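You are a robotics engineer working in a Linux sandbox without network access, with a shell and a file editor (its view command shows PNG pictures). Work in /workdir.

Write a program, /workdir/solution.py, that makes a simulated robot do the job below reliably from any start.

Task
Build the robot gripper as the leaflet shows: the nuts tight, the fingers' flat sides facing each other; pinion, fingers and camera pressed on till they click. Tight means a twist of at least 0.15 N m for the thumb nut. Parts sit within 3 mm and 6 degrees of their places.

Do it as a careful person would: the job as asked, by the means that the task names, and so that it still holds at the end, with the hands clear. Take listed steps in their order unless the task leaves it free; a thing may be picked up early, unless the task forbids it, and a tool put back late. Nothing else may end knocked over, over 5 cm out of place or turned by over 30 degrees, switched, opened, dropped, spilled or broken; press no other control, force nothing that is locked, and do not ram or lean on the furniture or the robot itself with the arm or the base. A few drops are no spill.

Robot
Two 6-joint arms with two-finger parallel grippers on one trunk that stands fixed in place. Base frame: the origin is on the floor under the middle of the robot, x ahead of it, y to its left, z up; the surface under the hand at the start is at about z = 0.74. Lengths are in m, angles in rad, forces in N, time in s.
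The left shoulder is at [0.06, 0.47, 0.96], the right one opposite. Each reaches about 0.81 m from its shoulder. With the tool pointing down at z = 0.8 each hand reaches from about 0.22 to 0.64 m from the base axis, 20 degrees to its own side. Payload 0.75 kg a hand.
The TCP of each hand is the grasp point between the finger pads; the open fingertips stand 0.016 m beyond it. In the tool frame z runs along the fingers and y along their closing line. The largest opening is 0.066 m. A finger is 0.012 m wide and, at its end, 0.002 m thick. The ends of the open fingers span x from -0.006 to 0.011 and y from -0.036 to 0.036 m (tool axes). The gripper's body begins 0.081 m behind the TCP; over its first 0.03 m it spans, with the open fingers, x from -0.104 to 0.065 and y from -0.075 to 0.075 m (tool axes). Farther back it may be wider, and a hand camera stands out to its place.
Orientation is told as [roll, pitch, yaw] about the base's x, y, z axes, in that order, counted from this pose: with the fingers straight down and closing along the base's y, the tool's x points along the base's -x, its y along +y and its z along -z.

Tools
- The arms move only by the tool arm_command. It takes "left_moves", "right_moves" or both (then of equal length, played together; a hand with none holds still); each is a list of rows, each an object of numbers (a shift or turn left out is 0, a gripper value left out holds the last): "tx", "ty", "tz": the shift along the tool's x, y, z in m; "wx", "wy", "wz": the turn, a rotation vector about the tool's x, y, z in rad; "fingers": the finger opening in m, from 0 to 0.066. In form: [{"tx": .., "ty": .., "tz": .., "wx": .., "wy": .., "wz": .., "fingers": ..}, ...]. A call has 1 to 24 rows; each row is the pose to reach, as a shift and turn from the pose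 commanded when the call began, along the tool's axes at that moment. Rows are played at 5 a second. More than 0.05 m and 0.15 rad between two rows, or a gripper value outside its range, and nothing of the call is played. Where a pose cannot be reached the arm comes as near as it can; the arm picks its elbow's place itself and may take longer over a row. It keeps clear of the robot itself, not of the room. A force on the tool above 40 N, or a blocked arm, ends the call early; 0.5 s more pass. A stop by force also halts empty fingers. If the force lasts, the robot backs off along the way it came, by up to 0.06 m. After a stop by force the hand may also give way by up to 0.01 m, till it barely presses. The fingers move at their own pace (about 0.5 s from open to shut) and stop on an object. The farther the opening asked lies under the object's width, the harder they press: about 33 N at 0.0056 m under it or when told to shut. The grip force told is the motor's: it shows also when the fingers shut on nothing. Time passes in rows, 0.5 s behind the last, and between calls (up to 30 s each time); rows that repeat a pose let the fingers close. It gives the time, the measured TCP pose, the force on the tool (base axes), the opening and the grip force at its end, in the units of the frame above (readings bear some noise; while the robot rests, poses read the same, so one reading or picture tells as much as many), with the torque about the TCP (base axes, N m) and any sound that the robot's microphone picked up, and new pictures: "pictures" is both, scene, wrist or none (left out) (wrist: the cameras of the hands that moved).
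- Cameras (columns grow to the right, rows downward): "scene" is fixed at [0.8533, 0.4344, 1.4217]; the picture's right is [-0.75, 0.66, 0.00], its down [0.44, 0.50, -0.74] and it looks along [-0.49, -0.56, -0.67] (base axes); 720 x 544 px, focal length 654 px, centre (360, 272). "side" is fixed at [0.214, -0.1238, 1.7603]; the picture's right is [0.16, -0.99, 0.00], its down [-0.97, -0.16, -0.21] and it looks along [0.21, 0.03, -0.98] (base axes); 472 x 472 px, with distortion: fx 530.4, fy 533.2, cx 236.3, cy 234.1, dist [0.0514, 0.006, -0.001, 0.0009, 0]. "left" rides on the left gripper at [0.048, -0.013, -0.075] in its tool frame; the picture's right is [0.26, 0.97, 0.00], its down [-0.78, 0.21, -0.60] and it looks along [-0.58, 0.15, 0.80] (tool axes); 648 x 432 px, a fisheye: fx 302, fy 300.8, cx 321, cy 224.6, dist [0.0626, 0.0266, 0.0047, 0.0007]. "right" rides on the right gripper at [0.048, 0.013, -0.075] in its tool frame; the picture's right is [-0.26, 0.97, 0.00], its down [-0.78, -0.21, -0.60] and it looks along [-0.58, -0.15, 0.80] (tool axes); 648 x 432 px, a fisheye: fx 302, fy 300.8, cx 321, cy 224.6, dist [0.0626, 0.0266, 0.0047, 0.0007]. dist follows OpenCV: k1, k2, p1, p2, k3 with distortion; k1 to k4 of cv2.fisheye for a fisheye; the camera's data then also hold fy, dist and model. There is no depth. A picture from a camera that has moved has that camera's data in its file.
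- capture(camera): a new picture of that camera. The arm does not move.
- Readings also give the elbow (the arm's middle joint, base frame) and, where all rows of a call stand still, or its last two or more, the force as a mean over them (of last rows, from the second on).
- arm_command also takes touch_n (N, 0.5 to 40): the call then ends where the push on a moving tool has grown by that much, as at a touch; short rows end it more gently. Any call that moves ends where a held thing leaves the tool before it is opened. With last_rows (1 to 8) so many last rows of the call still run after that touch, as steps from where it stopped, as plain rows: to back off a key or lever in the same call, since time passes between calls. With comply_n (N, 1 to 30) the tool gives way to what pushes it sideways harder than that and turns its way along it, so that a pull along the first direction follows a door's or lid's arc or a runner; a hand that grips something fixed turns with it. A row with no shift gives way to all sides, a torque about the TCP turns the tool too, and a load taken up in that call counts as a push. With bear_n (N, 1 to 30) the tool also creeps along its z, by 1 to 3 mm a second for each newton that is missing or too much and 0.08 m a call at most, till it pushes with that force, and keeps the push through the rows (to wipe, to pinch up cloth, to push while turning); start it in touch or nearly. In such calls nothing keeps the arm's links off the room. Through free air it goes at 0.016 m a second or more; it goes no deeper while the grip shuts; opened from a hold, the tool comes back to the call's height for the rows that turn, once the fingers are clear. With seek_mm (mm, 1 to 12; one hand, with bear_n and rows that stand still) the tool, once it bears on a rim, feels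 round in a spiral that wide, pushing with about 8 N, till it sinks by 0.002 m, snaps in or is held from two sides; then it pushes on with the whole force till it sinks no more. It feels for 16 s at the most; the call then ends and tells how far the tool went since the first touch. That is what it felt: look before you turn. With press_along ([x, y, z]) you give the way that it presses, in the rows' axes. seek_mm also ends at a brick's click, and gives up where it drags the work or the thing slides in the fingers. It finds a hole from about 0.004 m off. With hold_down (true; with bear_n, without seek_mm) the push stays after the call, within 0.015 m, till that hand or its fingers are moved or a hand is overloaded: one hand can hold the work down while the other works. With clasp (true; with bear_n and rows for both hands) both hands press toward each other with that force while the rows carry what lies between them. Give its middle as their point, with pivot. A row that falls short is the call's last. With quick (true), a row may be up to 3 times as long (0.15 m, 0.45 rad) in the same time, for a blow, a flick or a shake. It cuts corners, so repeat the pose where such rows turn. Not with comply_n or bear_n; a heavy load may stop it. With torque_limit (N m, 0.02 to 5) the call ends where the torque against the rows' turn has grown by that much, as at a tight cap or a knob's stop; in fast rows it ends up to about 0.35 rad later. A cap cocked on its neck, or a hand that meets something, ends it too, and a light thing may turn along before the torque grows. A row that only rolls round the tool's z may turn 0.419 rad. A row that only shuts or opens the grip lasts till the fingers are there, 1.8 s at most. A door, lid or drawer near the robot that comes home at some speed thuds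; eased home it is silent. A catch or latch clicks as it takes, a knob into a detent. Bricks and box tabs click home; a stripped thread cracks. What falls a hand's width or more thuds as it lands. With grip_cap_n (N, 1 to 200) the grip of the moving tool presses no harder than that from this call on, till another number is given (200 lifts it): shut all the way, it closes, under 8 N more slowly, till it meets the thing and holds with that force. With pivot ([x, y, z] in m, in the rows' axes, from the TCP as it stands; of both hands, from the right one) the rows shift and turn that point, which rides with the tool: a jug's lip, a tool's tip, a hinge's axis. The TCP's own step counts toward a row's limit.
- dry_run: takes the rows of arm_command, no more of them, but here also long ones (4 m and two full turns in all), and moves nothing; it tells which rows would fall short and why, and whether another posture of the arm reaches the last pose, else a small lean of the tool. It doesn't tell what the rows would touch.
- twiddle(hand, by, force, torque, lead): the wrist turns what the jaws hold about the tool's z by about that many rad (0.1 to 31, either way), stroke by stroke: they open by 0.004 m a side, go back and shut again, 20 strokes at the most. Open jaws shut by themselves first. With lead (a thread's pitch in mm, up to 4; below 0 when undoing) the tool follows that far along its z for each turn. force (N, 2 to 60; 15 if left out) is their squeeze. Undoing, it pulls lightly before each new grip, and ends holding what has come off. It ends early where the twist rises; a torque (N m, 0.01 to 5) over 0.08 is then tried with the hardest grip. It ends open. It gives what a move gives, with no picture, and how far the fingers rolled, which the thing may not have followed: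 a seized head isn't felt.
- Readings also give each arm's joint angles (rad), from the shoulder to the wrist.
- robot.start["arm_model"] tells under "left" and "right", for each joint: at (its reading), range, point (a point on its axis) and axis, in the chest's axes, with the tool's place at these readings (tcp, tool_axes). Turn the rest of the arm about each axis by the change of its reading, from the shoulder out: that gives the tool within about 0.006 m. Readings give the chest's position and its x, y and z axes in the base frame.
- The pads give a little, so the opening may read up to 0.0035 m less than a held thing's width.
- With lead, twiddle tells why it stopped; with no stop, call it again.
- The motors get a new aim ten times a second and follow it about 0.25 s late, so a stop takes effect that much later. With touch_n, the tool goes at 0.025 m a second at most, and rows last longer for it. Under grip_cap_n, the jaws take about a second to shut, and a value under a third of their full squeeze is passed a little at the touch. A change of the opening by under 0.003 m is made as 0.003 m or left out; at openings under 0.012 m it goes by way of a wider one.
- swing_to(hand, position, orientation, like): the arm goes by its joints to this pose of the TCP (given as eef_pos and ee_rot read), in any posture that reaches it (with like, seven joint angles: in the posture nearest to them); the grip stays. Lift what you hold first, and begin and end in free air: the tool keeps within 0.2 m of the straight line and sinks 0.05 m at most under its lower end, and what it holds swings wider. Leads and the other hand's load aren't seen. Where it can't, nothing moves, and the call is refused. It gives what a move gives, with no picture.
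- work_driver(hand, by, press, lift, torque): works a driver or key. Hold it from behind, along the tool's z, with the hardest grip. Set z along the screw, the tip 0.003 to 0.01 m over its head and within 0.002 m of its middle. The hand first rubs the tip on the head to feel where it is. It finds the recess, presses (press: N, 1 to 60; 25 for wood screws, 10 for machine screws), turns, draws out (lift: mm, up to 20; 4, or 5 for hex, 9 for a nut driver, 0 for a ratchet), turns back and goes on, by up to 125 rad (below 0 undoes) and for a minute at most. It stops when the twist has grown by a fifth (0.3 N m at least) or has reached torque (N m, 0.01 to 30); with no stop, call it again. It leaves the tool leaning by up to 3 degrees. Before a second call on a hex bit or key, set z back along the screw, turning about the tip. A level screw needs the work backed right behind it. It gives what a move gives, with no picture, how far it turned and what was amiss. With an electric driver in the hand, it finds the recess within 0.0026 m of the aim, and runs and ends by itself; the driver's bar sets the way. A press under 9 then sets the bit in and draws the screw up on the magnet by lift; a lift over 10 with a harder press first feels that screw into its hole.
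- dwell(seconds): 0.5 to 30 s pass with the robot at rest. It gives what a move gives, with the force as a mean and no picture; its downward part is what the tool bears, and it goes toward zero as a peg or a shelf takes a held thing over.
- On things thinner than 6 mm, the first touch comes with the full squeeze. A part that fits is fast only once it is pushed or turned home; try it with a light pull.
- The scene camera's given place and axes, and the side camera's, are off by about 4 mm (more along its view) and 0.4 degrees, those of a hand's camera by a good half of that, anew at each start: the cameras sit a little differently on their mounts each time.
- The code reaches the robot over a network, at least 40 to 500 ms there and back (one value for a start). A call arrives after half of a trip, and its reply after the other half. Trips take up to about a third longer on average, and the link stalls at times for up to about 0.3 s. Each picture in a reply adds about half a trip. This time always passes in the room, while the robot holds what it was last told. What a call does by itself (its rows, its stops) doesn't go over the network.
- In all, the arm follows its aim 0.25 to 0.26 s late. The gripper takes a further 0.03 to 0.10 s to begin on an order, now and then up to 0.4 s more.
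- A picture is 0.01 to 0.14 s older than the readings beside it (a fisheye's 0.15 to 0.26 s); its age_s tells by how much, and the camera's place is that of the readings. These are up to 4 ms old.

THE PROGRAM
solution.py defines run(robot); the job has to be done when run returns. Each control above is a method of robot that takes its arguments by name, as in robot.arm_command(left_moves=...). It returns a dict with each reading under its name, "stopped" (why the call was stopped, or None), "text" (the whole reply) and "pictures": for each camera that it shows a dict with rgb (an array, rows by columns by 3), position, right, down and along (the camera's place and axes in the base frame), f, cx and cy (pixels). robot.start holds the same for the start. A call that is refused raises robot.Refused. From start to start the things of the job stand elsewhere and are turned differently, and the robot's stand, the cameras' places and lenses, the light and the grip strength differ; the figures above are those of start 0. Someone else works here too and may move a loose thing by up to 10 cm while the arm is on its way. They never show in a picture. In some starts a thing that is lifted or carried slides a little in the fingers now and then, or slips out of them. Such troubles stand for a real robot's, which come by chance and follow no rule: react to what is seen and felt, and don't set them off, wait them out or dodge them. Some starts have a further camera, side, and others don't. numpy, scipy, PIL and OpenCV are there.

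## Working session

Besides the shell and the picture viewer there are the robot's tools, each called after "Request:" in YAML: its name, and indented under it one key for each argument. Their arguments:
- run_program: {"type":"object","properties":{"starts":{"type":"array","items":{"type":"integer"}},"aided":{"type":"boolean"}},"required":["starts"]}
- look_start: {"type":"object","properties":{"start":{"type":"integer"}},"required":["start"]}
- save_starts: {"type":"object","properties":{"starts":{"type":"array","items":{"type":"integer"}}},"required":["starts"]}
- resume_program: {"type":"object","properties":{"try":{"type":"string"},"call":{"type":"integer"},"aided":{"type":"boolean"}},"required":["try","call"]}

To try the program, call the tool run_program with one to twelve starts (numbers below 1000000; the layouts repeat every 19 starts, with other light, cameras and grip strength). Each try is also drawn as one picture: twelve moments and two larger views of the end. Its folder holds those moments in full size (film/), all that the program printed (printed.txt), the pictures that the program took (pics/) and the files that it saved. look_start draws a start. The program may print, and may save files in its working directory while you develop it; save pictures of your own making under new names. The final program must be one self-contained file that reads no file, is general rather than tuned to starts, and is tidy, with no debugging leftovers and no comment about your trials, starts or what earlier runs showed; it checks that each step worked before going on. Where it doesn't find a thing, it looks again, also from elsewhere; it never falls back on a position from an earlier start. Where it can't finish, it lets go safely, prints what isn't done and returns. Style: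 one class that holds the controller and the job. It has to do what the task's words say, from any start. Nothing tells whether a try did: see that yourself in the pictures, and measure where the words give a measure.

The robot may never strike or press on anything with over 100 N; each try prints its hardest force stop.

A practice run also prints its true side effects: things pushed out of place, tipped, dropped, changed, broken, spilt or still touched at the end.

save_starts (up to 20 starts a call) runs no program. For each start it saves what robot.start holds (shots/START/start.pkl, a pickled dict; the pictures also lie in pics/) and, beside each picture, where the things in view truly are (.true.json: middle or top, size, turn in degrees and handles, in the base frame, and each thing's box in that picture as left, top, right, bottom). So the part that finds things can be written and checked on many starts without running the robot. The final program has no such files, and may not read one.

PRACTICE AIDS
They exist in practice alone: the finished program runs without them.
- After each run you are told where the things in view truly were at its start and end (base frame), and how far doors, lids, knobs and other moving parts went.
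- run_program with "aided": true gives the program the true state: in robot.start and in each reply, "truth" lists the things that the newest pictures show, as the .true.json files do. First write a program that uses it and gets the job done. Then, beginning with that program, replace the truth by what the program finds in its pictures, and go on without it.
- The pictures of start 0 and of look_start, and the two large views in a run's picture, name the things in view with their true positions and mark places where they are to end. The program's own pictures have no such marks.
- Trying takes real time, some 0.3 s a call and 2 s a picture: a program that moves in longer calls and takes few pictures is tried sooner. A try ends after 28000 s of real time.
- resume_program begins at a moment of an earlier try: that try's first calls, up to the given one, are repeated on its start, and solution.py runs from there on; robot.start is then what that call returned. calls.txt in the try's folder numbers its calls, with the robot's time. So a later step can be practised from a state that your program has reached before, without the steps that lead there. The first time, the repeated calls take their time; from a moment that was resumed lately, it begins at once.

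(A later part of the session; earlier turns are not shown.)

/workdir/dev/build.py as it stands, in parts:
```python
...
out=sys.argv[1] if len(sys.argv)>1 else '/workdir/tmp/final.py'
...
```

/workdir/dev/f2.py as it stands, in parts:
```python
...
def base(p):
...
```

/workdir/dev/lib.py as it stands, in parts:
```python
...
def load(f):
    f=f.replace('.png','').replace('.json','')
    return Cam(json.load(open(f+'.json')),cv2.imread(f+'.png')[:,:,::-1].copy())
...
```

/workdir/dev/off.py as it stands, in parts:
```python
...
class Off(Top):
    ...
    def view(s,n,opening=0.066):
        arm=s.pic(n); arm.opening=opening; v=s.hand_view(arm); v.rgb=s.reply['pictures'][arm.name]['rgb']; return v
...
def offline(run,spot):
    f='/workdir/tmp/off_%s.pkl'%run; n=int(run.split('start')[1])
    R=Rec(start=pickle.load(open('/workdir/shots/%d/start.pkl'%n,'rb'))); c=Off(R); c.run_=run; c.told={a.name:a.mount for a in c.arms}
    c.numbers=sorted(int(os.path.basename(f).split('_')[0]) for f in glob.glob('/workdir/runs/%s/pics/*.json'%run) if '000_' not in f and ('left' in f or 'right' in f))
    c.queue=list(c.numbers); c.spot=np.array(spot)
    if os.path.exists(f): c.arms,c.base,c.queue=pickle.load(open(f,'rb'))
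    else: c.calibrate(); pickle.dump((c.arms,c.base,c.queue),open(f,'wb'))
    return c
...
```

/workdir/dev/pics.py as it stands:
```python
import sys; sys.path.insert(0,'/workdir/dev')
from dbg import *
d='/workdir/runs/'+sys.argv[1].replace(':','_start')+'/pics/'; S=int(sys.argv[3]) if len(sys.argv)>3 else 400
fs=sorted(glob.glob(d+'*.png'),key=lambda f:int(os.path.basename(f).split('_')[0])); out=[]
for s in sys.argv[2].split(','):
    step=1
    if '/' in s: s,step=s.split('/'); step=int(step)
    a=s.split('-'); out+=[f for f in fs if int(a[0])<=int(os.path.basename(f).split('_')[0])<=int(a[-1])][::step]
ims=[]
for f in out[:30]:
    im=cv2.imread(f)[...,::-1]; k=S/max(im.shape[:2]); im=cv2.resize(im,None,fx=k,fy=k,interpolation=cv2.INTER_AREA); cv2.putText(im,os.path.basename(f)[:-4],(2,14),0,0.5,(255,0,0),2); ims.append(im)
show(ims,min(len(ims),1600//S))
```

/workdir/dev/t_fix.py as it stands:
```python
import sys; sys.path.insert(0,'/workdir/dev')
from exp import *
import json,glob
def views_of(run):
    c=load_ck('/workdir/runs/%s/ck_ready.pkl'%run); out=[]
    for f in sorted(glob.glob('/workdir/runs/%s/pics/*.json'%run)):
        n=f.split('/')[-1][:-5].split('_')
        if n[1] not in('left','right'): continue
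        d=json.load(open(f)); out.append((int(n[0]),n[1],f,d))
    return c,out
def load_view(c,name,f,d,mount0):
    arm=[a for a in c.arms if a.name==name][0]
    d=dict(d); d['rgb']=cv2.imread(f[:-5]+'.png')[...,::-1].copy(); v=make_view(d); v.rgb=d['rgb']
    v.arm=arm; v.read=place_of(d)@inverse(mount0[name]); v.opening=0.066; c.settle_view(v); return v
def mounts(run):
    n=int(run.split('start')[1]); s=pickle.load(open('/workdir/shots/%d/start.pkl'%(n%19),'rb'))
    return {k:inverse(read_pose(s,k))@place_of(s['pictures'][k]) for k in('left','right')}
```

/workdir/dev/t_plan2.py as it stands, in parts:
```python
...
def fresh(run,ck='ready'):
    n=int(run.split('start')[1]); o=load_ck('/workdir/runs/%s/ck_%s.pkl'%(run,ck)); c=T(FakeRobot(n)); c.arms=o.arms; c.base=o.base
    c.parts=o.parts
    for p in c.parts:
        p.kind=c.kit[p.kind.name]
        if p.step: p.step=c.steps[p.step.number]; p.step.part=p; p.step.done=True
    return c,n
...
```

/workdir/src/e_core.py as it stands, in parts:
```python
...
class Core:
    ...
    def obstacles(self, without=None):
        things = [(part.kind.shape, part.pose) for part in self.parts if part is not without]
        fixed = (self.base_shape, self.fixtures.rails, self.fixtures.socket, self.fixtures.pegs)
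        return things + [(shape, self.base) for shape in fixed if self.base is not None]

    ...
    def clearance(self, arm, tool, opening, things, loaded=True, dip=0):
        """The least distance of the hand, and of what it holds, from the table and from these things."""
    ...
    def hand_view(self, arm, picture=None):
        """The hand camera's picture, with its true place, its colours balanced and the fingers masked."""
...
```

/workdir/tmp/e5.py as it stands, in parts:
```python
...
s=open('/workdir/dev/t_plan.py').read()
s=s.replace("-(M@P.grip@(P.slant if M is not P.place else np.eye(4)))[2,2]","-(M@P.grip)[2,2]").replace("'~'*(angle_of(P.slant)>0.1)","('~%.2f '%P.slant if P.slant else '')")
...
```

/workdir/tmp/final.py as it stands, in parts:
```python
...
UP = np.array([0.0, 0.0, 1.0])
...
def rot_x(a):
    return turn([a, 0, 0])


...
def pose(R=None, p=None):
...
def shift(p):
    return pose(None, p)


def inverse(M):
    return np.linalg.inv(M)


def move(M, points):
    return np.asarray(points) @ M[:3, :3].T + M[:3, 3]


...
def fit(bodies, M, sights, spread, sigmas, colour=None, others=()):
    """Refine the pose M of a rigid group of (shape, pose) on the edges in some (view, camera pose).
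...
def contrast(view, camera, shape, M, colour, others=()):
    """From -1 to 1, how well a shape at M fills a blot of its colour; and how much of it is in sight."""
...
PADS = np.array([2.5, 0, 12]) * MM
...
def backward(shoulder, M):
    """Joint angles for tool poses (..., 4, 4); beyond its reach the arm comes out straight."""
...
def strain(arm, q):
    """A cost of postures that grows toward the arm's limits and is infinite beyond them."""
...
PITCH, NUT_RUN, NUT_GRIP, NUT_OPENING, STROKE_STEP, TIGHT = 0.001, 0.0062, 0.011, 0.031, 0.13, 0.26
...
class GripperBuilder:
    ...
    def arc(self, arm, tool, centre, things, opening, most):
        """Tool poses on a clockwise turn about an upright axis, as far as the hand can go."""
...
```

```bash
cd /workdir; python - <<'EOF'
import glob,re,numpy as np
A=[]
for f in sorted(glob.glob('/workdir/runs/03[4-7]_*/log.txt')):
    L=open(f).read().split('\n')
    for i,l in enumerate(L):
        m=re.search(r'STARTED \[(.*?)\] (\d+)',l)
        if m:
            nxt=[x for x in L[i+1:i+40] if 'TROUBLE' in x or 'STROKE' in x][:1]
            A.append((int(m[2]),f.split('/')[-2],m[1],nxt[0][:70] if nxt else ''))
print(np.bincount([a[0] for a in A]))
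for a in sorted(A)[:14]: print(a)
print('pads')
for f in sorted(glob.glob('/workdir/runs/03[5-7]_*/log.txt')):
    L=open(f).read().split('\n'); cur=None; out=[]
    for l in L:
        m=re.search(r'TRY (\w+) (\d+) .* z ([-\d.]+)',l)
        if m:
            cur=m[1]
            if cur=='pad': out.append(m[3])
        if cur=='pad':
            m=re.search(r'HOME \[(.*?)\]',l)
            if m: out.append('H'+m[1].split()[2])
            m=re.search(r'PLACED pad.*? \[(.*?)\]',l)
            if m: out.append('P'+m[1].split()[2])
    print(f.split('/')[-2],' '.join(out))
EOF
```

```text
[ 3  1  1  5  7  2  5  3  2  2  3  3  2  3 15 11  6  1 19]
(0, '035_start5', ' 0.8  7.5 20.8', '')
(0, '037_start34', '-0.8 -0.5  6.1', '[396 1042] STROKE left tilt 0 40.0 of 40 turns 0.83 False 19.6')
(0, '037_start37', '-0.3 -0.4  5.7', '[407 1071] STROKE left tilt 0 40.0 of 40 turns 0.83 False 19.2')
(1, '037_start34', ' 0.3 -0.1  6.6', '[282 750] STROKE right tilt 20 19.0 of 19 turns 0.41 False 19.6')
(2, '037_start24', '-1.   0.3  5.5', '[225 645] STROKE right tilt 20 18.0 of 18 turns 0.41 False 19.4')
(3, '035_start1', ' 0.5 -0.3  5.2', '[290 887] STROKE left tilt 12 23 of 23 turns 0.54 False 20.3')
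(3, '035_start1', '-0.6  0.1  6. ', '[494 1448] STROKE left tilt 0 40 of 40 turns 0.89 False 20.5')
(3, '037_start31', ' 0.  -0.2  5.9', '[424 1341] STROKE left tilt 0 40.0 of 40 turns 0.89 False 20.6')
(3, '037_start33', '-0.3  0.3  5.5', '[405 1177] STROKE left tilt 0 40.0 of 40 turns 0.89 False 20.5')
(3, '037_start36', '-0.7 -0.6  6.2', '[473 1278] STROKE left tilt 0 40.0 of 40 turns 0.89 False 20.4')
(4, '035_start5', '-3.2  1.1 -2.6', '')
(4, '035_start5', '-3.9  1.3  2.7', '')
(4, '035_start5', '0.8 0.8 5.4', '[244 754] STROKE right tilt 29 20 of 20 turns 0.50 False 20.5')
(4, '035_start8', '0.7 0.1 6.1', '[226 715] STROKE right tilt 29 20 of 20 turns 0.50 False 20.5')
pads
035_start1 2.7 1.7 0.1 0.9 0.5 1.4 3.0 1.6 1.3 1.5 0.7 0.2 1.6 3.3 1.7 3.2 1.7 1.8 3.2 3.4 3.3 1.6 3.1 2.6 3.1 3.1 3.2 1.7 1.6 1.3 1.5 1.9 -0.2 -0.8 -0.2 1.8 2.2 1.6 2.0 3.1 2.1 0.3 0.8 -1.0 1.7 10.3 0.6 -6.7 H4.8 3.1 -6.9 H6.1 2.4 3.1 -5.1 H2.6 P2.6 9.6 -4.0 H2.7 P1.7
035_start10 8.9 -4.6 H0.2 P1.1 10.6 -3.8 -1.1 -5.8 H-9.4 1.2 -2.9 H-1.8 P2.1
035_start11 
035_start12 
035_start13 
035_start17 9.3 0.4 -5.8 H2. P0.5
035_start2 9.1 -4.2 H2.1 P1.3 6.5 -4.0 -4.2 H-2.1 P0.
035_start3 9.9 -6.9 H0.9 P1.2 4.9 -1.8 -4.2 H0.8 P0.3
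035_start4 8.2 -2.9 H1. P0.7 9.1 -2.3 H-0.1 P2.
035_start5 
035_start7 
035_start8 7.6 -5.8 H-2.3 P0.3 5.9 -1.3 -3.3 H1. P1.7
036_start11 
037_start24 8.6 -4.5 H-0.3 P0.6 7.1 -5.0 H0.2 P0.4
037_start25 8.7 -6.0 H-1.2 P1.2 7.4 -2.4 H0.1 P1.
037_start26 9.1 -5.6 H-0.9 P0.7 7.8 -3.3 H-0.3 P1.5
037_start28 9.9 -1.9 H-0.8 P1.5 10.9 -5.4 H-0.7 P0.3
037_start30 9.0 -0.9 -0.8 -6.1 H0.6 P0.4 8.1 4.5 4.7 4.6 4.7 4.6 4.6 4.7 4.7 4.6 4.6 4.6 4.6 4.6 4.7 4.7 4.7 4.7 4.6 4.7 9.2 -6.2 H-0.8 P0.6
037_start31 4.1 -2.5 H3.4 P0.4 9.5 -5.7 H0.8 P0.6
037_start32 10.0 -8.4 H-1. P0.2 6.4 -3.6 H-0.5 P0.7
037_start33 10.3 0.1 -5.2 H2.7 P1.3 6.6 -3.3 H1.5 P0.4
037_start34 2.6 -0.7 -2.2 H-0.7 P1.3 3.6 -0.6 -2.9 H1.1 P0.5
037_start35 8.0 -2.9 H-2.4 P-0.1 10.2 -0.6 -5.6 H1.9 P1.3
037_start36 3.1 -1.4 H-0.2 P0.7 6.6 -5.0 H0.8 P0.7
037_start37 12.8 -2.9 H-1.7 P1. 3.3 -0.2 -2.3 H3. P0.8
```

```bash
cd /workdir; python - <<'EOF'
import glob,re,numpy as np
for kind in ('pad','camera','pinion','nut'):
  print(kind)
  for f in sorted(glob.glob('/workdir/runs/03[57]_*/log.txt')):
    L=open(f).read().split('\n'); cur=None; out=[]
    for l in L:
        m=re.search(r'TRY (\w+) (\d+) .* z ([-\d.]+)',l)
        if m:
            cur=m[1]
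            if cur==kind and kind!='pad': out.append(('| ' if m[2]=='1' else '')+m[3])
        if cur==kind and kind in('pad','camera'):
            m=re.search(r'SINK left (\S+)',l)
            if m: out.append('S'+m[1])
            m=re.search(r'PRESS (\d+) dz (\S+) F \[(.*?)\]',l)
            if m: out.append('%s:%s(%.0f)'%(m[1],m[2],float(m[3].split()[2])))
            m=re.search(r'HOME \[(.*?)\]',l)
            if m: out.append('H[%s]'%' '.join(m[1].split()))
    if out and (kind in('pad','camera') or len(out)>(3 if kind=='pinion' else 9)): print(f.split('/')[-2][2:],' '.join(out)[:230])
EOF
```

```text
pad
5_start1 S1.1 12:0.2(8) 22:0.0(21) H[0.6 0.8 4.8] S2.7 12:-0.1(9) 22:-0.1(20) H[0.2 0.7 6.1] S2.6 12:0.1(11) 22:-0.3(20) H[-0.5 0.5 2.6] S2.2 12:0.0(14) 22:-0.3(17) H[-0.9 0.1 2.7]
5_start10 S0.9 12:-0.2(10) 22:-0.3(20) H[-0.7 2. 0.2] S3.5 12:-7.8(4) H[-1.3 3. -9.4] S-1.4 12:-0.6(9) 22:-0.7(18) H[-1.9 0.2 -1.8]
5_start17 S1.4 12:-0.2(8) 22:-0.3(18) H[-1. -0. 2.]
5_start2 S1.8 12:-0.3(11) 22:-0.4(20) H[-0.4 0.7 2.1] S12.1 S0.8 12:-3.7(6) 22:-4.2(20) H[0.4 -0.2 -2.1]
5_start3 S-0.5 12:0.0(8) 22:-0.3(22) H[-0.3 0.3 0.9] S-0.3 12:-0.1(10) 22:-0.4(18) H[0.3 0.4 0.8]
5_start4 S0.8 12:-0.2(10) 22:-0.3(18) H[0.2 -0.9 1.] S3.5 12:-0.3(11) 22:-0.2(19) H[0.2 0.9 -0.1]
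5_start8 S-0.7 12:-1.6(9) 22:-2.3(18) H[0. 0.7 -2.3] S-0.8 12:-0.2(8) 22:-0.7(20) H[0.4 0.8 1.]
7_start24 S6.5 12:-6.5(4) 22:-7.1(22) H[-0.2 0.3 -0.3] S1.9 12:-0.1(13) 22:-0.5(21) H[-0. 0.3 0.2]
7_start25 S-1.1 12:0.0(8) 22:-0.2(20) H[-0.3 0.1 -1.2] S1.1 12:0.0(9) 22:-0.2(18) H[-0.5 0. 0.1]
7_start26 S-1.0 12:0.1(7) 22:-0.2(21) H[0. 0.3 -0.9] S0.5 12:-0.1(9) 22:-0.4(23) H[1.4 0.6 -0.3]
7_start28 12:-5.3(3) 22:-14.7(11) H[-1.5 -0.2 -0.8] S-0.6 12:-0.1(10) 22:-0.2(22) H[-0.3 -0.6 -0.7]
7_start30 S0.4 12:-0.2(12) 22:-0.4(21) H[-0.7 0.3 0.6] S-0.8 12:-0.2(13) 22:-0.1(21) H[0.7 -0.1 -0.8]
7_start31 S0.6 12:-2.5(7) 22:-2.7(18) H[1.6 0.1 3.4] S1.0 12:-0.5(10) 22:-0.9(20) H[2. -0.3 0.8]
7_start32 S-0.9 12:-0.2(14) 22:-0.3(21) H[-0.7 0.3 -1.] S-0.1 12:-0.1(12) 22:-0.3(20) H[-0.2 -0.1 -0.5]
7_start33 S1.5 12:0.1(8) 22:-0.2(21) H[0.1 0.4 2.7] S1.5 12:-0.0(12) 22:-0.2(19) H[0.2 -0.4 1.5]
7_start34 S-0.5 12:-0.1(14) 22:0.1(23) H[-0.4 0.6 -0.7] S4.2 12:-0.2(12) 22:-0.2(19) H[-0.2 -0.1 1.1]
7_start35 S-0.7 12:-1.0(10) 22:-1.2(22) H[-0.2 -0.4 -2.4] S0.3 12:-0.0(8) 22:-0.1(20) H[0.5 0.7 1.9]
7_start36 12:-4.9(5) 22:-13.1(14) H[-2.1 -0.8 -0.2] S1.7 12:-0.0(10) 22:-0.3(20) H[-0.6 -1.1 0.8]
7_start37 S-1.5 12:-0.1(12) 22:-0.3(19) H[-0.7 0.1 -1.7] S0.5 12:0.1(9) 22:-0.0(19) H[-0.9 0.7 3.]
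camera
5_start1 | 9.6 -3.8 S3.8 14:-1.3(10) 21:-5.7(11)
5_start10 | 10.3 -1.7 -2.8 S8.4 -2.0 -2.7 S8.2 -2.0 -3.2 S8.2 -1.2 -1.5 -0.7 -1.7 -1.9 -1.4 -1.7 0.4 -2.1 -2.0 -0.5 -3.2 S7.8 0.1 -2.4 S7.9 -1.7 -0.2 -3.0 S8.1 -1.4 -2.4 S8.8 -0.9 -0.3 -1.9 -1.4 -1.4 -1.8 -1.5 -1.4 -1.0 -1.0 0.3 0.2 -2.6 S7
5_start2 | 7.5 -2.3 S4.1 14:-0.3(10) 21:-2.9(12) 27:-4.8(23)
5_start3 | 4.3 -0.9 -1.7 -0.8 -2.0 -1.6 -1.2 -1.5 -1.1 -2.0 -2.0 -1.8 -1.1 -1.3 -2.0 -1.9 -1.3 -0.8 -1.7 -2.0 -0.6 -0.6 -0.1 -1.8 0.1 -1.6 -1.0 -2.1 -0.4 -1.4 -0.4 -1.2 -1.8 -2.1 -1.1 -1.8 -2.1 -0.4 -2.0 -1.5 -1.5 -1.7 -1.3 -0.8 -1.4 | 4.8
5_start4 | 8.0 -3.9 S4.0 14:-1.1(11) 21:-4.8(12)
5_start8 | 9.3 -3.2 S3.7 14:-0.8(13) 21:-4.6(16)
7_start24 | 7.2 -2.0 14:-1.8(8) 21:-5.2(13) 27:-10.0(15)
7_start25 | 6.3 -3.6 S7.2 14:-1.3(8) 21:-4.5(12) 27:-9.2(16)
7_start26 | 6.4 -3.0 S8.2 -3.4 S2.4 14:-0.4(12) 21:-3.7(11)
7_start28 | 9.0 -2.7 S3.9 14:-0.1(11) 21:-1.0(15) 27:-4.5(19)
7_start30 | 7.4 -3.5 S3.5 14:-0.7(11) 21:-4.7(12)
7_start31 | 5.6 -2.7 S8.0 14:-2.8(9) 21:-5.5(17) 27:-9.4(21)
7_start32 | 10.0 -1.9 14:-1.8(8) 21:-4.8(12) 27:-9.7(17)
7_start33 | 8.1 -0.3 -1.2 14:-1.0(8) 21:-4.1(13) 27:-9.6(16)
7_start34 | 6.5 -0.8 -1.4 14:-4.2(10) 21:-9.9(16)
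7_start35 | 7.5 0.0 -0.8 -2.1 14:-1.9(9) 21:-5.3(13) 27:-9.3(15)
7_start36 | 6.4 -3.6 S3.4 14:-0.8(8) 21:-5.1(14)
7_start37 | 8.0 -2.5 S8.4 14:-4.0(10) 21:-5.1(16) 27:-9.6(18)
pinion
5_start11 | 7.9 -0.7 -0.5 -0.0 -4.7
5_start17 | 6.8 -0.8 -1.5 -1.0 -1.5 -0.7 -4.0
5_start2 | 5.8 -0.9 -0.9 -1.4 -3.8
5_start3 | 5.7 -0.6 0.2 0.4 -4.8 1.2 -0.4 -0.3 -0.5 -0.5 -0.6 -0.5 -0.5 -0.5 -0.5 -0.6 -0.5 -0.6 -0.6 -0.6 -0.6 -0.5 -0.8 -1.4 -0.7 -0.6 -0.4 -0.5 -0.5 -0.5 -0.5 -0.6 -0.6 -0.5 -0.5 -0.4 -0.4 -0.3 -0.5 -0.3 -0.9 -0.3 -0.2 -0.2 -0.6 | 7.9 -
7_start25 | 8.2 -0.5 0.1 -5.1
7_start33 | 7.3 0.2 0.2 -5.0
7_start34 | 3.8 -0.2 0.1 -0.1 -1.8 -0.2 -0.2 -3.6
7_start35 | 8.4 0.4 0.3 0.4 -5.1
7_start36 | 6.7 -0.5 -0.6 -1.4 -5.6
nut
5_start5 | 4.4 -1.9 | 11.3 -3.7 -7.3 -2.0 -7.6 -7.3 -9.0 -8.8 -8.4 -12.3 -10.8 -12.2 -10.7 -11.3 -7.6 -7.9 | 9.1 -4.5 0.3 -0.9 6.5 | 6.9 14.9 15.0 8.4 6.5 6.1 7.0 4.6 8.1 12.4 6.0 7.1 14.0 21.5 28.0 31.7
7_start35 | 6.6 0.7 0.8 -0.6 | 8.8 -0.4 | 7.9 -1.4 | 7.3 -0.7
```

```bash
cd /workdir; grep -n "STARTED" -B22 runs/037_start37/log.txt | grep "MOVE\|TRY\|STARTED\|ck " | cut -c1-170; grep -n "STARTED" -B22 runs/037_start34/log.txt | grep "MOVE\|TRY\|STARTED\|ck " | cut -c1-170
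cat > /tmp/t7.py <<'EOF'
import sys; sys.path.insert(0,'/workdir/dev')
from t_plan2 import *
for run,k in [a.split(':') for a in sys.argv[1:]]:
    c,n=fresh(run,'held'+k); arm=[a for a in c.arms if a.load][0]; arm.load.kind=c.kit['nut']; step=c.steps[int(k)]; things=c.obstacles()
    centre=move(c.base@step.place,UP*step.depth); print(run,k,arm.name)
    for N in c.kit['nut'].alike:
        tool=c.base@shift(UP*step.depth)@step.place@N@inverse(arm.load.hold); q=backward(arm.shoulder,tool)
        print('  ',q.round(2),'%.2f'%strain(arm,q),'%.1f'%(1e3*c.clearance(arm,tool,NUT_OPENING,things,False)),'%.1f'%(1e3*c.clearance(arm,tool,0.0215,things,False)),len(c.arc(arm,tool,centre,things,NUT_OPENING,14)))
EOF
```

```text
211-[167 447] ck done6 167
213-[168 449] MOVE nut left final [7, 8] elbow [np.float64(0.94), np.float64(0.73)] w 22 [ 0.  0. 10.]
218-[173 467] ck held7 173
223-[176 479] TRY nut 1 [1.1 0.1] aim [0. 0.] z 6.3 [-0.   0.7 -0.1] enc 844.9 Fz 2.6 bias [-0.9 -0.   2.1] 
226-[177 482] TRY nut 2 [ 0.1 -0.1] aim [0. 0.] z -1.3 [-0.  -0.2  0.1] enc 837.4 Fz 7.2 bias [-0.9  0.   2.1] 
229:[178 484] STARTED [-0.  -0.   5.5] 7 
278-[268 721] ck done7 268
280-[269 724] MOVE nut right final [7, 8] elbow [np.float64(1.35), np.float64(0.67)] w 22 [-0.  0. 10.]
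286-[275 740] ck held8 275
291-[277 747] TRY nut 1 [0.6 1.5] aim [0. 0.] z 10.4 [ 0.4 -0.4 -0.1] enc 850.4 Fz 2.6 bias [-0.4 -1.3 -1.2] 
294-[278 750] TRY nut 2 [-0.1 -0.5] aim [0. 0.] z -1.7 [ 0.3 -0.6 -0.3] enc 839.5 Fz 10.5 bias [-0.4 -1.2 -1.2] 
297:[279 753] STARTED [-0.1 -0.5  5. ] 11 
356-[387 1013] ck done8 387
358-[390 1023] MOVE nut right final [22, 23] elbow [np.float64(2.06), np.float64(0.58)] w 22 [-0.  0. 10.]
363-[394 1034] ck held9 394
368-[396 1041] TRY nut 1 [-2.9 -1. ] aim [0. 0.] z 5.1 [ 0.5 -0.4 -0.1] enc 843.4 Fz 0.5 bias [2.3 0.8 3. ] 
371-[397 1044] TRY nut 2 [-0.4 -0.5] aim [0. 0.] z -1.1 [ 0.3 -0.1  0.2] enc 838.6 Fz 8.2 bias [2.4 1.  3. ] 
374:[398 1045] STARTED [-0.3 -0.4  5.7] 0 
402-[461 1231] ck done9 461
404-[463 1237] MOVE nut right final [0, 0] elbow [np.float64(1.9), np.float64(0.73)] w 22 [ 0.  0. 10.]
409-[467 1250] ck held10 467
414-[470 1259] TRY nut 1 [-1.4  1. ] aim [0. 0.] z 7.7 [-0.3 -0.5  0.1] enc 845.3 Fz 3.6 bias [ 1.2 -0.8  1. ] 
417-[471 1262] TRY nut 2 [ 0.1 -0.1] aim [0. 0.] z -0.9 [-0.2 -0.   0. ] enc 837.2 Fz 11.4 bias [ 0.9 -0.4  1. ] 
420:[472 1267] STARTED [-0.   0.   5.5] 18 
228-[169 442] MOVE nut left final [7, 8] elbow [np.float64(1.27), np.float64(0.69)] w 22 [ 0.  0. 10.]
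234-[177 464] ck held7 177
239-[180 477] TRY nut 1 [-0.3 -0.9] aim [0. 0.] z 6.2 [-0.5 -0.2  0.2] enc 842.3 Fz 1.6 bias [0.2 0.6 2.2] 
242-[181 480] TRY nut 2 [ 0.6 -0.7] aim [0. 0.] z -1.8 [-0.3  0.7  0.3] enc 835.6 Fz 9.1 bias [0.  0.6 2.2] 
245:[182 482] STARTED [ 0.8 -0.9  5.7] 4 
286-[265 701] ck done7 265
288-[267 709] MOVE nut right final [7, 8] elbow [np.float64(1.19), np.float64(0.67)] w 22 [-0.  0. 10.]
293-[271 723] ck held8 271
298-[273 729] TRY nut 1 [-0.9  0.3] aim [0. 0.] z 8.2 [ 0.2 -0.7  0.3] enc 846.2 Fz 1.8 bias [ 0.8 -0.2  0.5] 
301-[274 733] TRY nut 2 [ 0.3 -0.2] aim [0. 0.] z -0.5 [ 0.1 -0.5 -0.5] enc 836.6 Fz 12.3 bias [ 0.5 -0.2  0.5] 
304:[275 734] STARTED [ 0.3 -0.1  6.6] 1 
358-[376 988] ck done8 376
360-[377 992] MOVE nut right final [22, 22] elbow [np.float64(1.15), np.float64(0.57)] w 22 [-0.  0. 10.]
365-[381 1004] ck held9 381
370-[383 1010] TRY nut 1 [-1.8  0.8] aim [0. 0.] z 6.2 [ 0.2 -0.7 -0.2] enc 845.2 Fz 2.8 bias [ 1.4 -0.6  2.2] 
373-[384 1013] TRY nut 2 [-0.8 -0.5] aim [0. 0.] z -0.8 [ 0.2 -0.4 -0.2] enc 839.0 Fz 12.0 bias [ 1.8 -0.5  2.2] 
376:[385 1014] STARTED [-0.8 -0.5  6.1] 0 
405-[450 1202] ck done9 450
408-[454 1215] MOVE nut right final [0, 0] elbow [np.float64(1.75), np.float64(0.73)] w 22 [ 0.  0. 10.]
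413-[459 1232] ck held10 459
418-[461 1238] TRY nut 1 [-1.3 -3. ] aim [0. 0.] z 6.1 [-0.7 -0.3 -0. ] enc 846.3 Fz 2.2 bias [1.1 2.4 2.2] 
421-[462 1242] TRY nut 2 [-1.1  0.2] aim [0. 0.] z -0.2 [-0.  -0.   0.3] enc 840.0 Fz 8.2 bias [1.5 2.2 2.2] 
424:[463 1246] STARTED [-0.   0.4  6.4] 16 
```

```bash
cd /workdir; python dev/pics.py 038:39 270-325 320; ls runs/038_start39/pics | grep png | sed -n 100,150p | tr '\n' ' '
```

```text
210_right.png 212_right.png 213_right.png 214_right.png 215_right.png 216_right.png 218_right.png 222_right.png 225_right.png 227_left.png 230_left.png 232_left.png 235_left.png 236_left.png 237_left.png 238_left.png 241_left.png 244_left.png 245_left.png 247_left.png 250_left.png 253_left.png 254_left.png 255_left.png 256_left.png 258_left.png 261_left.png 263_right.png 264_right.png 270_right.png 271_right.png 272_right.png 273_right.png 274_right.png 275_right.png 280_left.png 282_left.png 284_left.png 285_left.png 289_right.png 290_right.png 291_right.png 292_right.png 294_right.png 295_right.png 296_right.png 298_left.png 299_left.png 300_left.png 301_left.png 302_left.png 
```

View /workdir/tmp/a.png

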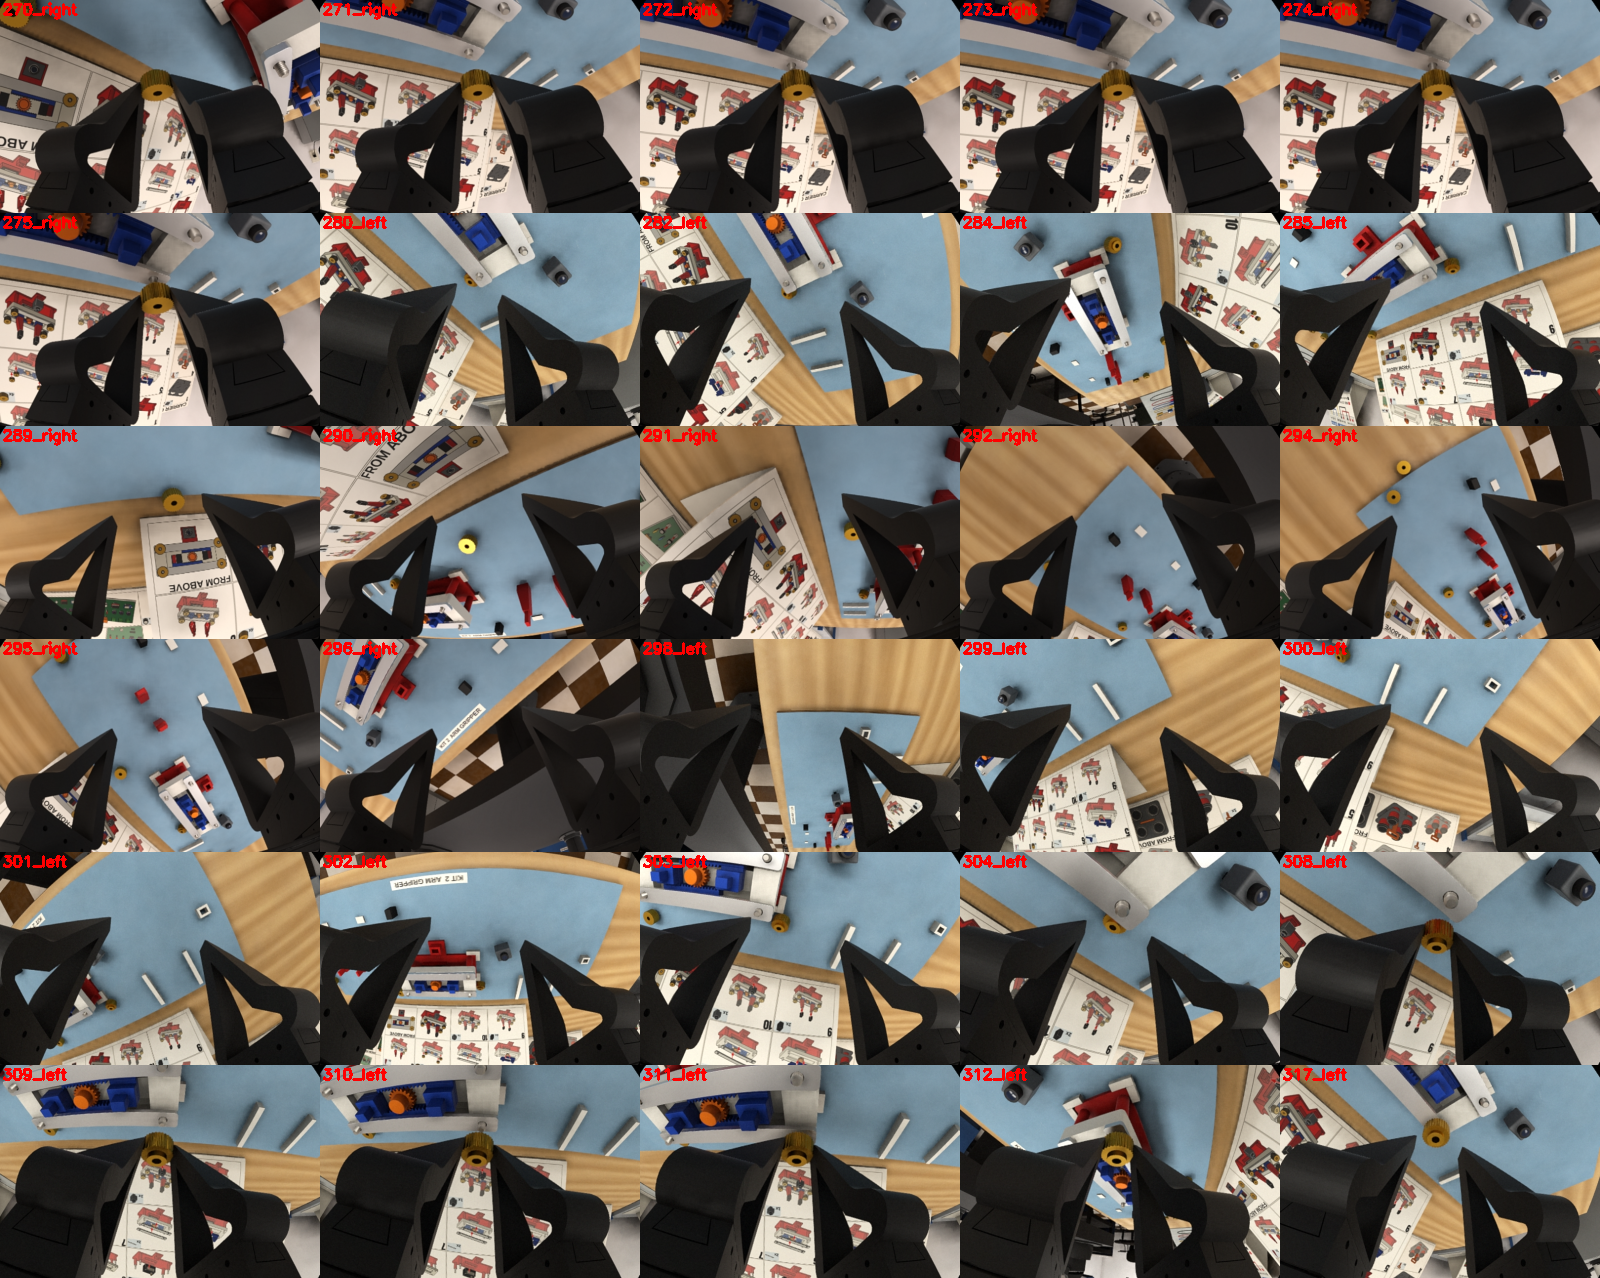

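```bash
cd /workdir; cat dev/t_fix.py | head -60; sed -n 1,27p dev/dbg.py; grep -n "def fit" -A48 src/b_vision.py
```

```text
import sys; sys.path.insert(0,'/workdir/dev')
from exp import *
import json,glob
def views_of(run):
    c=load_ck('/workdir/runs/%s/ck_ready.pkl'%run); out=[]
    for f in sorted(glob.glob('/workdir/runs/%s/pics/*.json'%run)):
        n=f.split('/')[-1][:-5].split('_')
        if n[1] not in('left','right'): continue
        d=json.load(open(f)); out.append((int(n[0]),n[1],f,d))
    return c,out
def load_view(c,name,f,d,mount0):
    arm=[a for a in c.arms if a.name==name][0]
    d=dict(d); d['rgb']=cv2.imread(f[:-5]+'.png')[...,::-1].copy(); v=make_view(d); v.rgb=d['rgb']
    v.arm=arm; v.read=place_of(d)@inverse(mount0[name]); v.opening=0.066; c.settle_view(v); return v
def mounts(run):
    n=int(run.split('start')[1]); s=pickle.load(open('/workdir/shots/%d/start.pkl'%(n%19),'rb'))
    return {k:inverse(read_pose(s,k))@place_of(s['pictures'][k]) for k in('left','right')}
import sys,os,pickle,time,copy
sys.path.insert(0,'/workdir/src'); sys.path.insert(0,'/workdir/dev')
import glob,importlib
_top=importlib.import_module(sorted(os.path.basename(f)[:-3] for f in glob.glob('/workdir/src/?_*.py'))[-1]); globals().update({k:v for k,v in vars(_top).items() if not k.startswith('__')})
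import lib
np.set_printoptions(precision=2,suppress=True,linewidth=200)
def pr(M): return twist_of(M)*[1000,1000,1000,57.3,57.3,57.3]
def overlay(view,groups,camera=None,k=2,crop=True,pad=25,g=0.75):
    camera=view.camera if camera is None else camera
    rgb=view.rgb if hasattr(view,'rgb') else view.image.astype('u1'); P=[]
    for n,bodies in enumerate(groups):
        p=[project(view.lens,move(inverse(camera),x[2])) for x in seen_pieces(bodies,np.eye(4),view,camera,(),None)]
        P.append(np.vstack(p) if p else np.zeros((0,2)))
    a,b=np.zeros(2,int),np.array(rgb.shape[1::-1])
    if crop and len(P[0]): a=np.maximum(P[0].min(0).astype(int)-pad,0); b=P[0].max(0).astype(int)+pad
    im=lib.up(rgb[a[1]:b[1],a[0]:b[0]],k,g)
    for p,c in zip(P,[(0,255,0),(255,0,255),(0,255,255)]*9):
        for q in (p-a+0.5)*k-0.5: cv2.circle(im,tuple(int(round(t*16)) for t in q),9,c,-1,cv2.LINE_AA,4)
    return np.ascontiguousarray(im[::-1,::-1])
def show(ims,n,f='/workdir/tmp/a.png',W=1600):
    g=lib.grid(ims,n)
    if g.shape[1]>W: g=cv2.resize(g,None,fx=W/g.shape[1],fy=W/g.shape[1],interpolation=cv2.INTER_AREA)
    lib.save(f,g)

NAMES={'servo':'servo','rack track':'track','rack':'rack','keeper strip':'keeper','fingertip pad':'pad','pinion':'pinion','finger':'finger','thumb nut':'nut','wrist camera':'camera'}
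class FakeRobot:
    def __init__(s,n): s.start=pickle.load(open(f'/workdir/shots/{n%19}/start.pkl','rb'))
114:def fit(bodies, M, sights, spread, sigmas, colour=None, others=()):
115-    """Refine the pose M of a rigid group of (shape, pose) on the edges in some (view, camera pose).
116-
117-    spread: how far M may be off, in shift and turn. sigmas: search widths in pixels, round by round;
118-    with a colour, those over 2 go by that colour's contour. others: (shape, pose) that may stand in front."""
119-    start, middle = M, move(bodies[0][1], bodies[0][0].middle)
120-    prior = np.diag(1 / np.asarray(spread, float) ** 2)
121-    seen, known, support, count = [], np.zeros((6, 6)), 0.0, 0
122-    for round_, sigma in enumerate(sigmas):
123-        if round_ % 3 == 0:
124-            seen = [piece for view, camera in sights for piece in seen_pieces(bodies, M, view, camera, others, colour)]
125-        about = move(M, middle)
126-        known, pull, support, count = np.zeros((6, 6)), np.zeros(6), 0.0, 0
127-        for view, camera, points, tangents, edge, outward in seen:
128-            to_camera = inverse(camera) @ M
129-            px, normal, gain = edge_lines(view, move(to_camera, points), tangents @ to_camera[:3, :3].T)
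130-            if colour and sigma > 2:
131-                side = np.sign((gain * (outward @ to_camera[:3, :3].T)).sum(1))
132-                offset, weight = colour_offsets(view, px, normal * side[:, None], colour, sigma)
133-                offset, weight = offset * side, weight * side ** 2
134-            else:
135-                offset, weight = edge_offsets(view, px, normal, edge, sigma)
136-            support += (weight * np.exp(-0.5 * (offset / 0.7) ** 2)).sum()
137-            count += len(px)
138-            weight = weight / (1 + (offset / (0.6 * sigma)) ** 2) / max(2, sigma) ** 2 * 2
139-            gain = gain @ camera[:3, :3].T
140-            J = np.hstack([gain, np.cross(move(M, points) - about, gain)])
141-            known += J.T @ (J * weight[:, None])
142-            pull += J.T @ (weight * offset)
143-        gone = np.r_[about - move(start, middle), turn_vector(M[:3, :3] @ start[:3, :3].T)]
144-        M = nudged(M, np.linalg.solve(known + prior, pull - prior @ gone), about)
145-    return Rec(pose=M, known=known, support=support / (count + 10), count=count)
146-
147-
148-def seen_pieces(bodies, M, view, camera, others, colour):
149-    """The edge points that a view shows of each body of a group, in the group's axes."""
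150-    back = inverse(camera)
151-    placed = [(shape, back @ M @ N, 0.3 * MM) for shape, N in bodies]
152-    front = view.covers + [(shape, back @ N, MM) for shape, N in others]
153-    for k, (shape, N) in enumerate(bodies):
154-        i = seen_edges(view, shape, placed[k][1], front + placed[:k] + placed[k + 1:])
155-        if len(i):
156-            outward = contour_sides(shape, inverse(placed[k][1])[:3, 3], i) @ N[:3, :3].T if colour else None
157-            yield view, camera, move(N, shape.points[i]), shape.tangents[i] @ N[:3, :3].T, shape.edge[i], outward
158-
159-
160-def paint(canvas, shape, M, focal, value=1, grow=0):
161-    """Draw the silhouette of a shape at M into the middle of a pinhole picture."""
162-    points = move(M, shape.corners)
```

```bash
cd /workdir; cat > /tmp/t8.py <<'EOF'
import sys; sys.path.insert(0,'/workdir/dev')
from off import *
FLIP=pose(rot_x(np.pi),(0,0,0.016))
def both(c,arm,v,hold):
    sh=c.kit['nut'].shape; out=[]
    for H in (hold,hold@FLIP):
        best=None
        for dz in (0,-0.002,0.002,-0.004,0.004):
            f=fit([(sh,np.eye(4))],H@shift((0,0,dz)),[(v,arm.mount)],(0.002,0.0003,0.001,0.01,0.03,0.01),(4,3,2,1.5,1,1))
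            if dz==0: f0=f
            if best is None or f.support>best.support: best=f
        out+=['%.2f/%.2f n%d in%.2f'%(f0.support,best.support,best.count,contrast(v,arm.mount,sh,best.pose,'yellow').inside)]
    return out
for f in sorted(glob.glob('/workdir/runs/037_*/ck_held*.pkl')):
    k=int(f.split('held')[1][:-4])
    if not 7<=k<=10: continue
    n,d=pickle.load(open(f,'rb')); c=Off.__new__(Off); c.__dict__.update(d); arm=[a for a in c.arms if a.load][0]
    j=glob.glob(os.path.dirname(f)+'/pics/%03d_*.json'%n)[0]; p=json.load(open(j)); p['rgb']=cv2.imread(j[:-5]+'.png')[...,::-1].copy()
    v=c.hand_view(arm,p); print(f.split('/')[-2],k,'tilt %.0f'%np.degrees(np.arccos(-arm.load.hold[2,2])),*both(c,arm,v,arm.load.hold))
c=offline('038_start39',(0.464,0.0,0.75)); print(pr(c.base))
for n in (270,271,308,309,312):
    v=c.view(n,0.0197); arm=v.arm
    R=arm.tool[:3,:3].T; hold=pose(R,PADS-R@np.array([0,0,0.010])); print(n,'tilt %.0f'%np.degrees(np.arccos(-hold[2,2])),*both(c,arm,v,hold))
EOF
python /tmp/t8.py
```

```text
Traceback (most recent call last):
  File "/tmp/t8.py", line 18, in <module>
    j=glob.glob(os.path.dirname(f)+'/pics/%03d_*.json'%n)[0]; p=json.load(open(j)); p['rgb']=cv2.imread(j[:-5]+'.png')[...,::-1].copy()
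      ~~~~~~~~~~~~~~~~~~~~~~~~~~~~~~~~~~~~~~~~~~~~~~~~~~~^^^
IndexError: list index out of range
```

```bash
cd /workdir; ls runs/037_start24/pics | sed -n 200,215p; grep "ck held7" runs/037_start24/log.txt; ls runs/037_start24/pics | wc -l; du -sh runs; df -h /workdir | tail -1
```

```text
219_right.png
222_left.json
222_left.png
223_left.json
223_left.png
224_left.json
224_left.png
229_left.json
229_left.png
232_left.json
232_left.png
236_left.json
236_left.png
238_right.json
238_right.png
241_right.json
[214 615] ck held7 214
402
7.4G	runs
/dev/vda        252G  9.3G   72G  12% /
```

```bash
cd /workdir; ls runs/037_start24/pics | grep png | sed -n 92,112p | tr '\n' ' '; grep -B6 -A3 "ck held7" runs/037_start24/log.txt | cut -c1-150; grep -c REFUSED runs/037_start24/calls.log
```

```text
204_left.png 206_right.png 210_right.png 211_right.png 212_right.png 213_right.png 214_right.png 216_right.png 219_right.png 222_left.png 223_left.png 224_left.png 229_left.png 232_left.png 236_left.png 238_right.png 241_right.png 243_right.png 244_right.png 245_right.png 247_right.png [209 595] inspect nut 0.98 rival 0.81 tilt 0 [  61. -113.    8.] #125
[209 595] MOVE nut right final [7, 8] elbow [np.float64(1.08), np.float64(0.63)] w 22 [ 0.  0. 10.]
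[211 610] hover 0.95 [-0.1 -0.8 -1.3 -0.4  0.1 -0. ] #126
[212 612] down [-0.5  0.   0.1 -0.   0.1 -0. ]
[213 613] shut right [-0.2  0.3  0.6 -0.1  0.2 -0. ] open 20.3 of 21.5 33.6
[214 615]   hold sup 0.76 n 124 in 0.82 [ 0.2 -0.2  0.7 -0.2 -0.  -0. ] #127
[214 615] ck held7 214
[215 619]   hold sup 0.65 n 123 in 0.68 [-0.   0.1 -0.2 -0.3 -0.1 -0. ] #128
[215 619]   assembly sup 0.66 n 594 [ 1.8  0.1  0.7 -0.5 -0.1  0.3] #129
[216 622]   hold sup 0.68 n 124 in 0.61 [ 0.1 -0.1  0.1 -0.3 -0.2 -0. ] #130
0
```

```bash
cd /workdir; python - <<'EOF'
s=open('/tmp/t8.py').read()
s=s.replace("j=glob.glob(os.path.dirname(f)+'/pics/%03d_*.json'%n)[0];","J=[x for m in range(n-3,n+8) for x in glob.glob(os.path.dirname(f)+'/pics/%03d_%s.json'%(m,arm.name))]; j=min(J,key=lambda x:np.linalg.norm(json.load(open(x))['position']-move(arm.read,arm.mount[:3,3])));")
open('/tmp/t8.py','w').write(s)
EOF
python /tmp/t8.py
```

```text
Traceback (most recent call last):
  File "/tmp/t8.py", line 18, in <module>
    J=[x for m in range(n-3,n+8) for x in glob.glob(os.path.dirname(f)+'/pics/%03d_%s.json'%(m,arm.name))]; j=min(J,key=lambda x:np.linalg.norm(json.load(open(x))['position']-move(arm.read,arm.mount[:3,3]))); p=json.load(open(j)); p['rgb']=cv2.imread(j[:-5]+'.png')[...,::-1].copy()
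                                                                                                              ~~~^^^^^^^^^^^^^^^^^^^^^^^^^^^^^^^^^^^^^^^^^^^^^^^^^^^^^^^^^^^^^^^^^^^^^^^^^^^^^^^^^^^^^^^^^^^^^^
ValueError: min() iterable argument is empty
```

```bash
cd /workdir; sed -i 's/range(n-3,n+8)/range(n-3,n+60)/' /tmp/t8.py; python /tmp/t8.py
```

```text
037_start24 10 tilt 8 0.68/0.69 n106 in0.78 0.20/0.34 n191 in0.77
037_start24 7 tilt 7 0.77/0.77 n124 in0.82 0.27/0.45 n201 in0.83
037_start24 8 tilt 0 0.05/0.13 n111 in-0.41 0.08/0.10 n192 in-0.38
037_start24 9 tilt 0 0.14/0.15 n135 in-0.77 0.10/0.11 n199 in-0.46
037_start25 10 tilt 0 0.73/0.73 n132 in0.82 0.22/0.41 n213 in0.82
037_start25 7 tilt 15 0.72/0.72 n124 in0.85 0.19/0.41 n201 in0.84
037_start25 8 tilt 0 0.06/0.10 n120 in-0.42 0.08/0.11 n195 in-0.39
037_start25 9 tilt 8 0.77/0.77 n114 in0.85 0.14/0.44 n198 in0.84
037_start26 10 tilt 0 0.76/0.76 n109 in0.84 0.18/0.41 n193 in0.84
037_start26 7 tilt 0 0.72/0.72 n110 in0.89 0.18/0.37 n194 in0.89
037_start26 8 tilt 0 0.71/0.71 n131 in0.84 0.21/0.40 n210 in0.83
037_start26 9 tilt 0 0.67/0.67 n133 in0.82 0.21/0.36 n213 in0.81
037_start28 10 tilt 0 0.63/0.63 n127 in0.91 0.19/0.37 n210 in0.88
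037_start28 7 tilt 8 0.73/0.73 n116 in0.88 0.14/0.39 n199 in0.86
037_start28 8 tilt 1 0.75/0.75 n113 in0.82 0.19/0.39 n194 in0.82
037_start28 9 tilt 0 0.08/0.10 n119 in-0.45 0.08/0.08 n201 in-0.43
037_start30 10 tilt 22 0.85/0.85 n110 in0.86 0.22/0.43 n180 in0.83
037_start30 7 tilt 0 0.74/0.75 n109 in0.84 0.15/0.36 n191 in0.82
037_start30 8 tilt 30 0.81/0.81 n139 in0.79 0.11/0.41 n195 in0.71
037_start30 9 tilt 0 0.72/0.72 n112 in0.83 0.16/0.35 n193 in0.83
037_start31 10 tilt 1 0.70/0.70 n133 in0.83 0.22/0.41 n215 in0.83
037_start31 7 tilt 30 0.80/0.80 n135 in0.86 0.13/0.43 n190 in0.77
037_start31 8 tilt 8 0.77/0.77 n104 in0.91 0.17/0.41 n186 in0.90
037_start31 9 tilt 22 0.84/0.84 n119 in0.89 0.25/0.45 n188 in0.84
037_start32 10 tilt 0 0.70/0.70 n131 in0.89 0.21/0.39 n213 in0.88
037_start32 7 tilt 14 0.69/0.69 n114 in0.65 0.27/0.38 n194 in0.65
037_start32 8 tilt 0 0.13/0.14 n108 in-0.43 0.11/0.12 n189 in-0.41
037_start32 9 tilt 8 0.81/0.81 n121 in0.85 0.19/0.45 n204 in0.85
037_start33 10 tilt 0 0.10/0.14 n111 in-0.39 0.09/0.10 n189 in-0.36
037_start33 7 tilt 22 0.59/0.59 n113 in0.73 0.29/0.35 n190 in0.72
037_start33 8 tilt 5 0.75/0.75 n117 in0.70 0.24/0.42 n198 in0.70
037_start33 9 tilt 22 0.86/0.86 n105 in0.27 0.21/0.43 n173 in0.24
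037_start34 10 tilt 1 0.68/0.68 n127 in0.94 0.21/0.36 n208 in0.94
037_start34 7 tilt 8 0.67/0.67 n130 in0.62 0.32/0.44 n210 in0.62
037_start34 8 tilt 6 0.82/0.82 n135 in0.83 0.32/0.50 n213 in0.83
037_start34 9 tilt 22 0.83/0.83 n116 in0.88 0.22/0.45 n188 in0.85
037_start35 10 tilt 0 0.76/0.76 n107 in0.86 0.17/0.39 n192 in0.87
037_start35 7 tilt 7 0.77/0.77 n128 in0.88 0.18/0.45 n211 in0.86
037_start35 8 tilt 0 0.69/0.69 n133 in0.84 0.21/0.39 n214 in0.84
037_start35 9 tilt 0 0.68/0.68 n118 in0.78 0.20/0.37 n198 in0.81
037_start36 10 tilt 0 0.08/0.10 n119 in-0.27 0.07/0.10 n198 in-0.14
037_start36 7 tilt 7 0.75/0.75 n111 in0.72 0.26/0.45 n194 in0.73
037_start36 8 tilt 7 0.80/0.80 n113 in0.84 0.12/0.42 n196 in0.84
037_start36 9 tilt 23 0.84/0.84 n114 in0.82 0.18/0.43 n181 in0.78
037_start37 10 tilt 0 0.74/0.74 n134 in0.83 0.22/0.41 n217 in0.83
037_start37 7 tilt 6 0.79/0.79 n117 in0.74 0.23/0.44 n197 in0.75
037_start37 8 tilt 7 0.84/0.84 n105 in0.87 0.14/0.41 n186 in0.87
037_start37 9 tilt 23 0.85/0.86 n122 in0.85 0.20/0.44 n192 in0.80Traceback (most recent call last):
  File "/tmp/t8.py", line 20, in <module>
    c=offline('038_start39',(0.464,0.0,0.75)); print(pr(c.base))
  File "/workdir/dev/off.py", line 22, in offline
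    else: c.calibrate(); pickle.dump((c.arms,c.base,c.queue),open(f,'wb'))
          ~~~~~~~~~~~^^
  File "/workdir/src/e_core.py", line 330, in calibrate
    if all(self.calibrate_arm(arm, sightings) for arm in arms):
       ~~~^^^^^^^^^^^^^^^^^^^^^^^^^^^^^^^^^^^^^^^^^^^^^^^^^^^^
  File "/workdir/src/e_core.py", line 330, in <genexpr>
    if all(self.calibrate_arm(arm, sightings) for arm in arms):
           ~~~~~~~~~~~~~~~~~~^^^^^^^^^^^^^^^^
  File "/workdir/src/e_core.py", line 346, in calibrate_arm
    views.append(self.look_from(arm, tool, fingers=WIDEST))
                 ~~~~~~~~~~~~~~^^^^^^^^^^^^^^^^^^^^^^^^^^^
  File "/workdir/dev/off.py", line 14, in look_from
    v=s.view(s.queue.pop(0)); assert v.arm is arm; return v
                                     ^^^^^^^^^^^^
AssertionError
```

```bash
cd /workdir; ls runs/038_start39/pics | grep png | sed -n 4,8p | tr '\n' ' '; python - <<'EOF'
import json,glob
for t in json.load(open(glob.glob('/workdir/shots/39/pics/*scene.true.json')[0]))['things']:
    if t['name'] not in ('thumb nut','rack','finger','keeper strip','fingertip pad'): print(t['name'],t.get('centre'))
EOF
```

```text
000_side.png 006_scene.png 007_left.png 008_left.png 010_left.png servo [0.569, 0.023, 0.776]
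rack track [0.39, 0.254, 0.758]
pinion [0.362, 0.382, 0.748]
wrist camera [0.416, 0.124, 0.771]
```

```bash
cd /workdir; sed -i "s#'/workdir/runs/037_\*/ck_held\*.pkl'#'/workdir/runs/037_start37/ck_held*.pkl'#; s/(0.464,0.0,0.75)/(0.49,0.03,0.75)/" /tmp/t8.py; python /tmp/t8.py
```

```text
037_start37 10 tilt 0 0.74/0.74 n134 in0.83 0.22/0.41 n217 in0.83
037_start37 7 tilt 6 0.79/0.79 n117 in0.74 0.23/0.44 n197 in0.75
037_start37 8 tilt 7 0.84/0.84 n105 in0.87 0.14/0.41 n186 in0.87
037_start37 9 tilt 23 0.85/0.86 n122 in0.85 0.20/0.44 n192 in0.80
[457.88   5.11 748.46   0.     0.     0.55]
270 tilt 29 0.85/0.85 n124 in0.86 0.24/0.40 n180 in0.79
271 tilt 30 0.83/0.83 n124 in0.81 0.24/0.39 n178 in0.75
308 tilt 8 0.29/0.35 n115 in0.07 0.37/0.37 n184 in0.07
309 tilt 24 0.41/0.54 n108 in0.77 0.24/0.77 n175 in0.75
312 tilt 23 0.48/0.52 n108 in0.83 0.19/0.81 n178 in0.83
```

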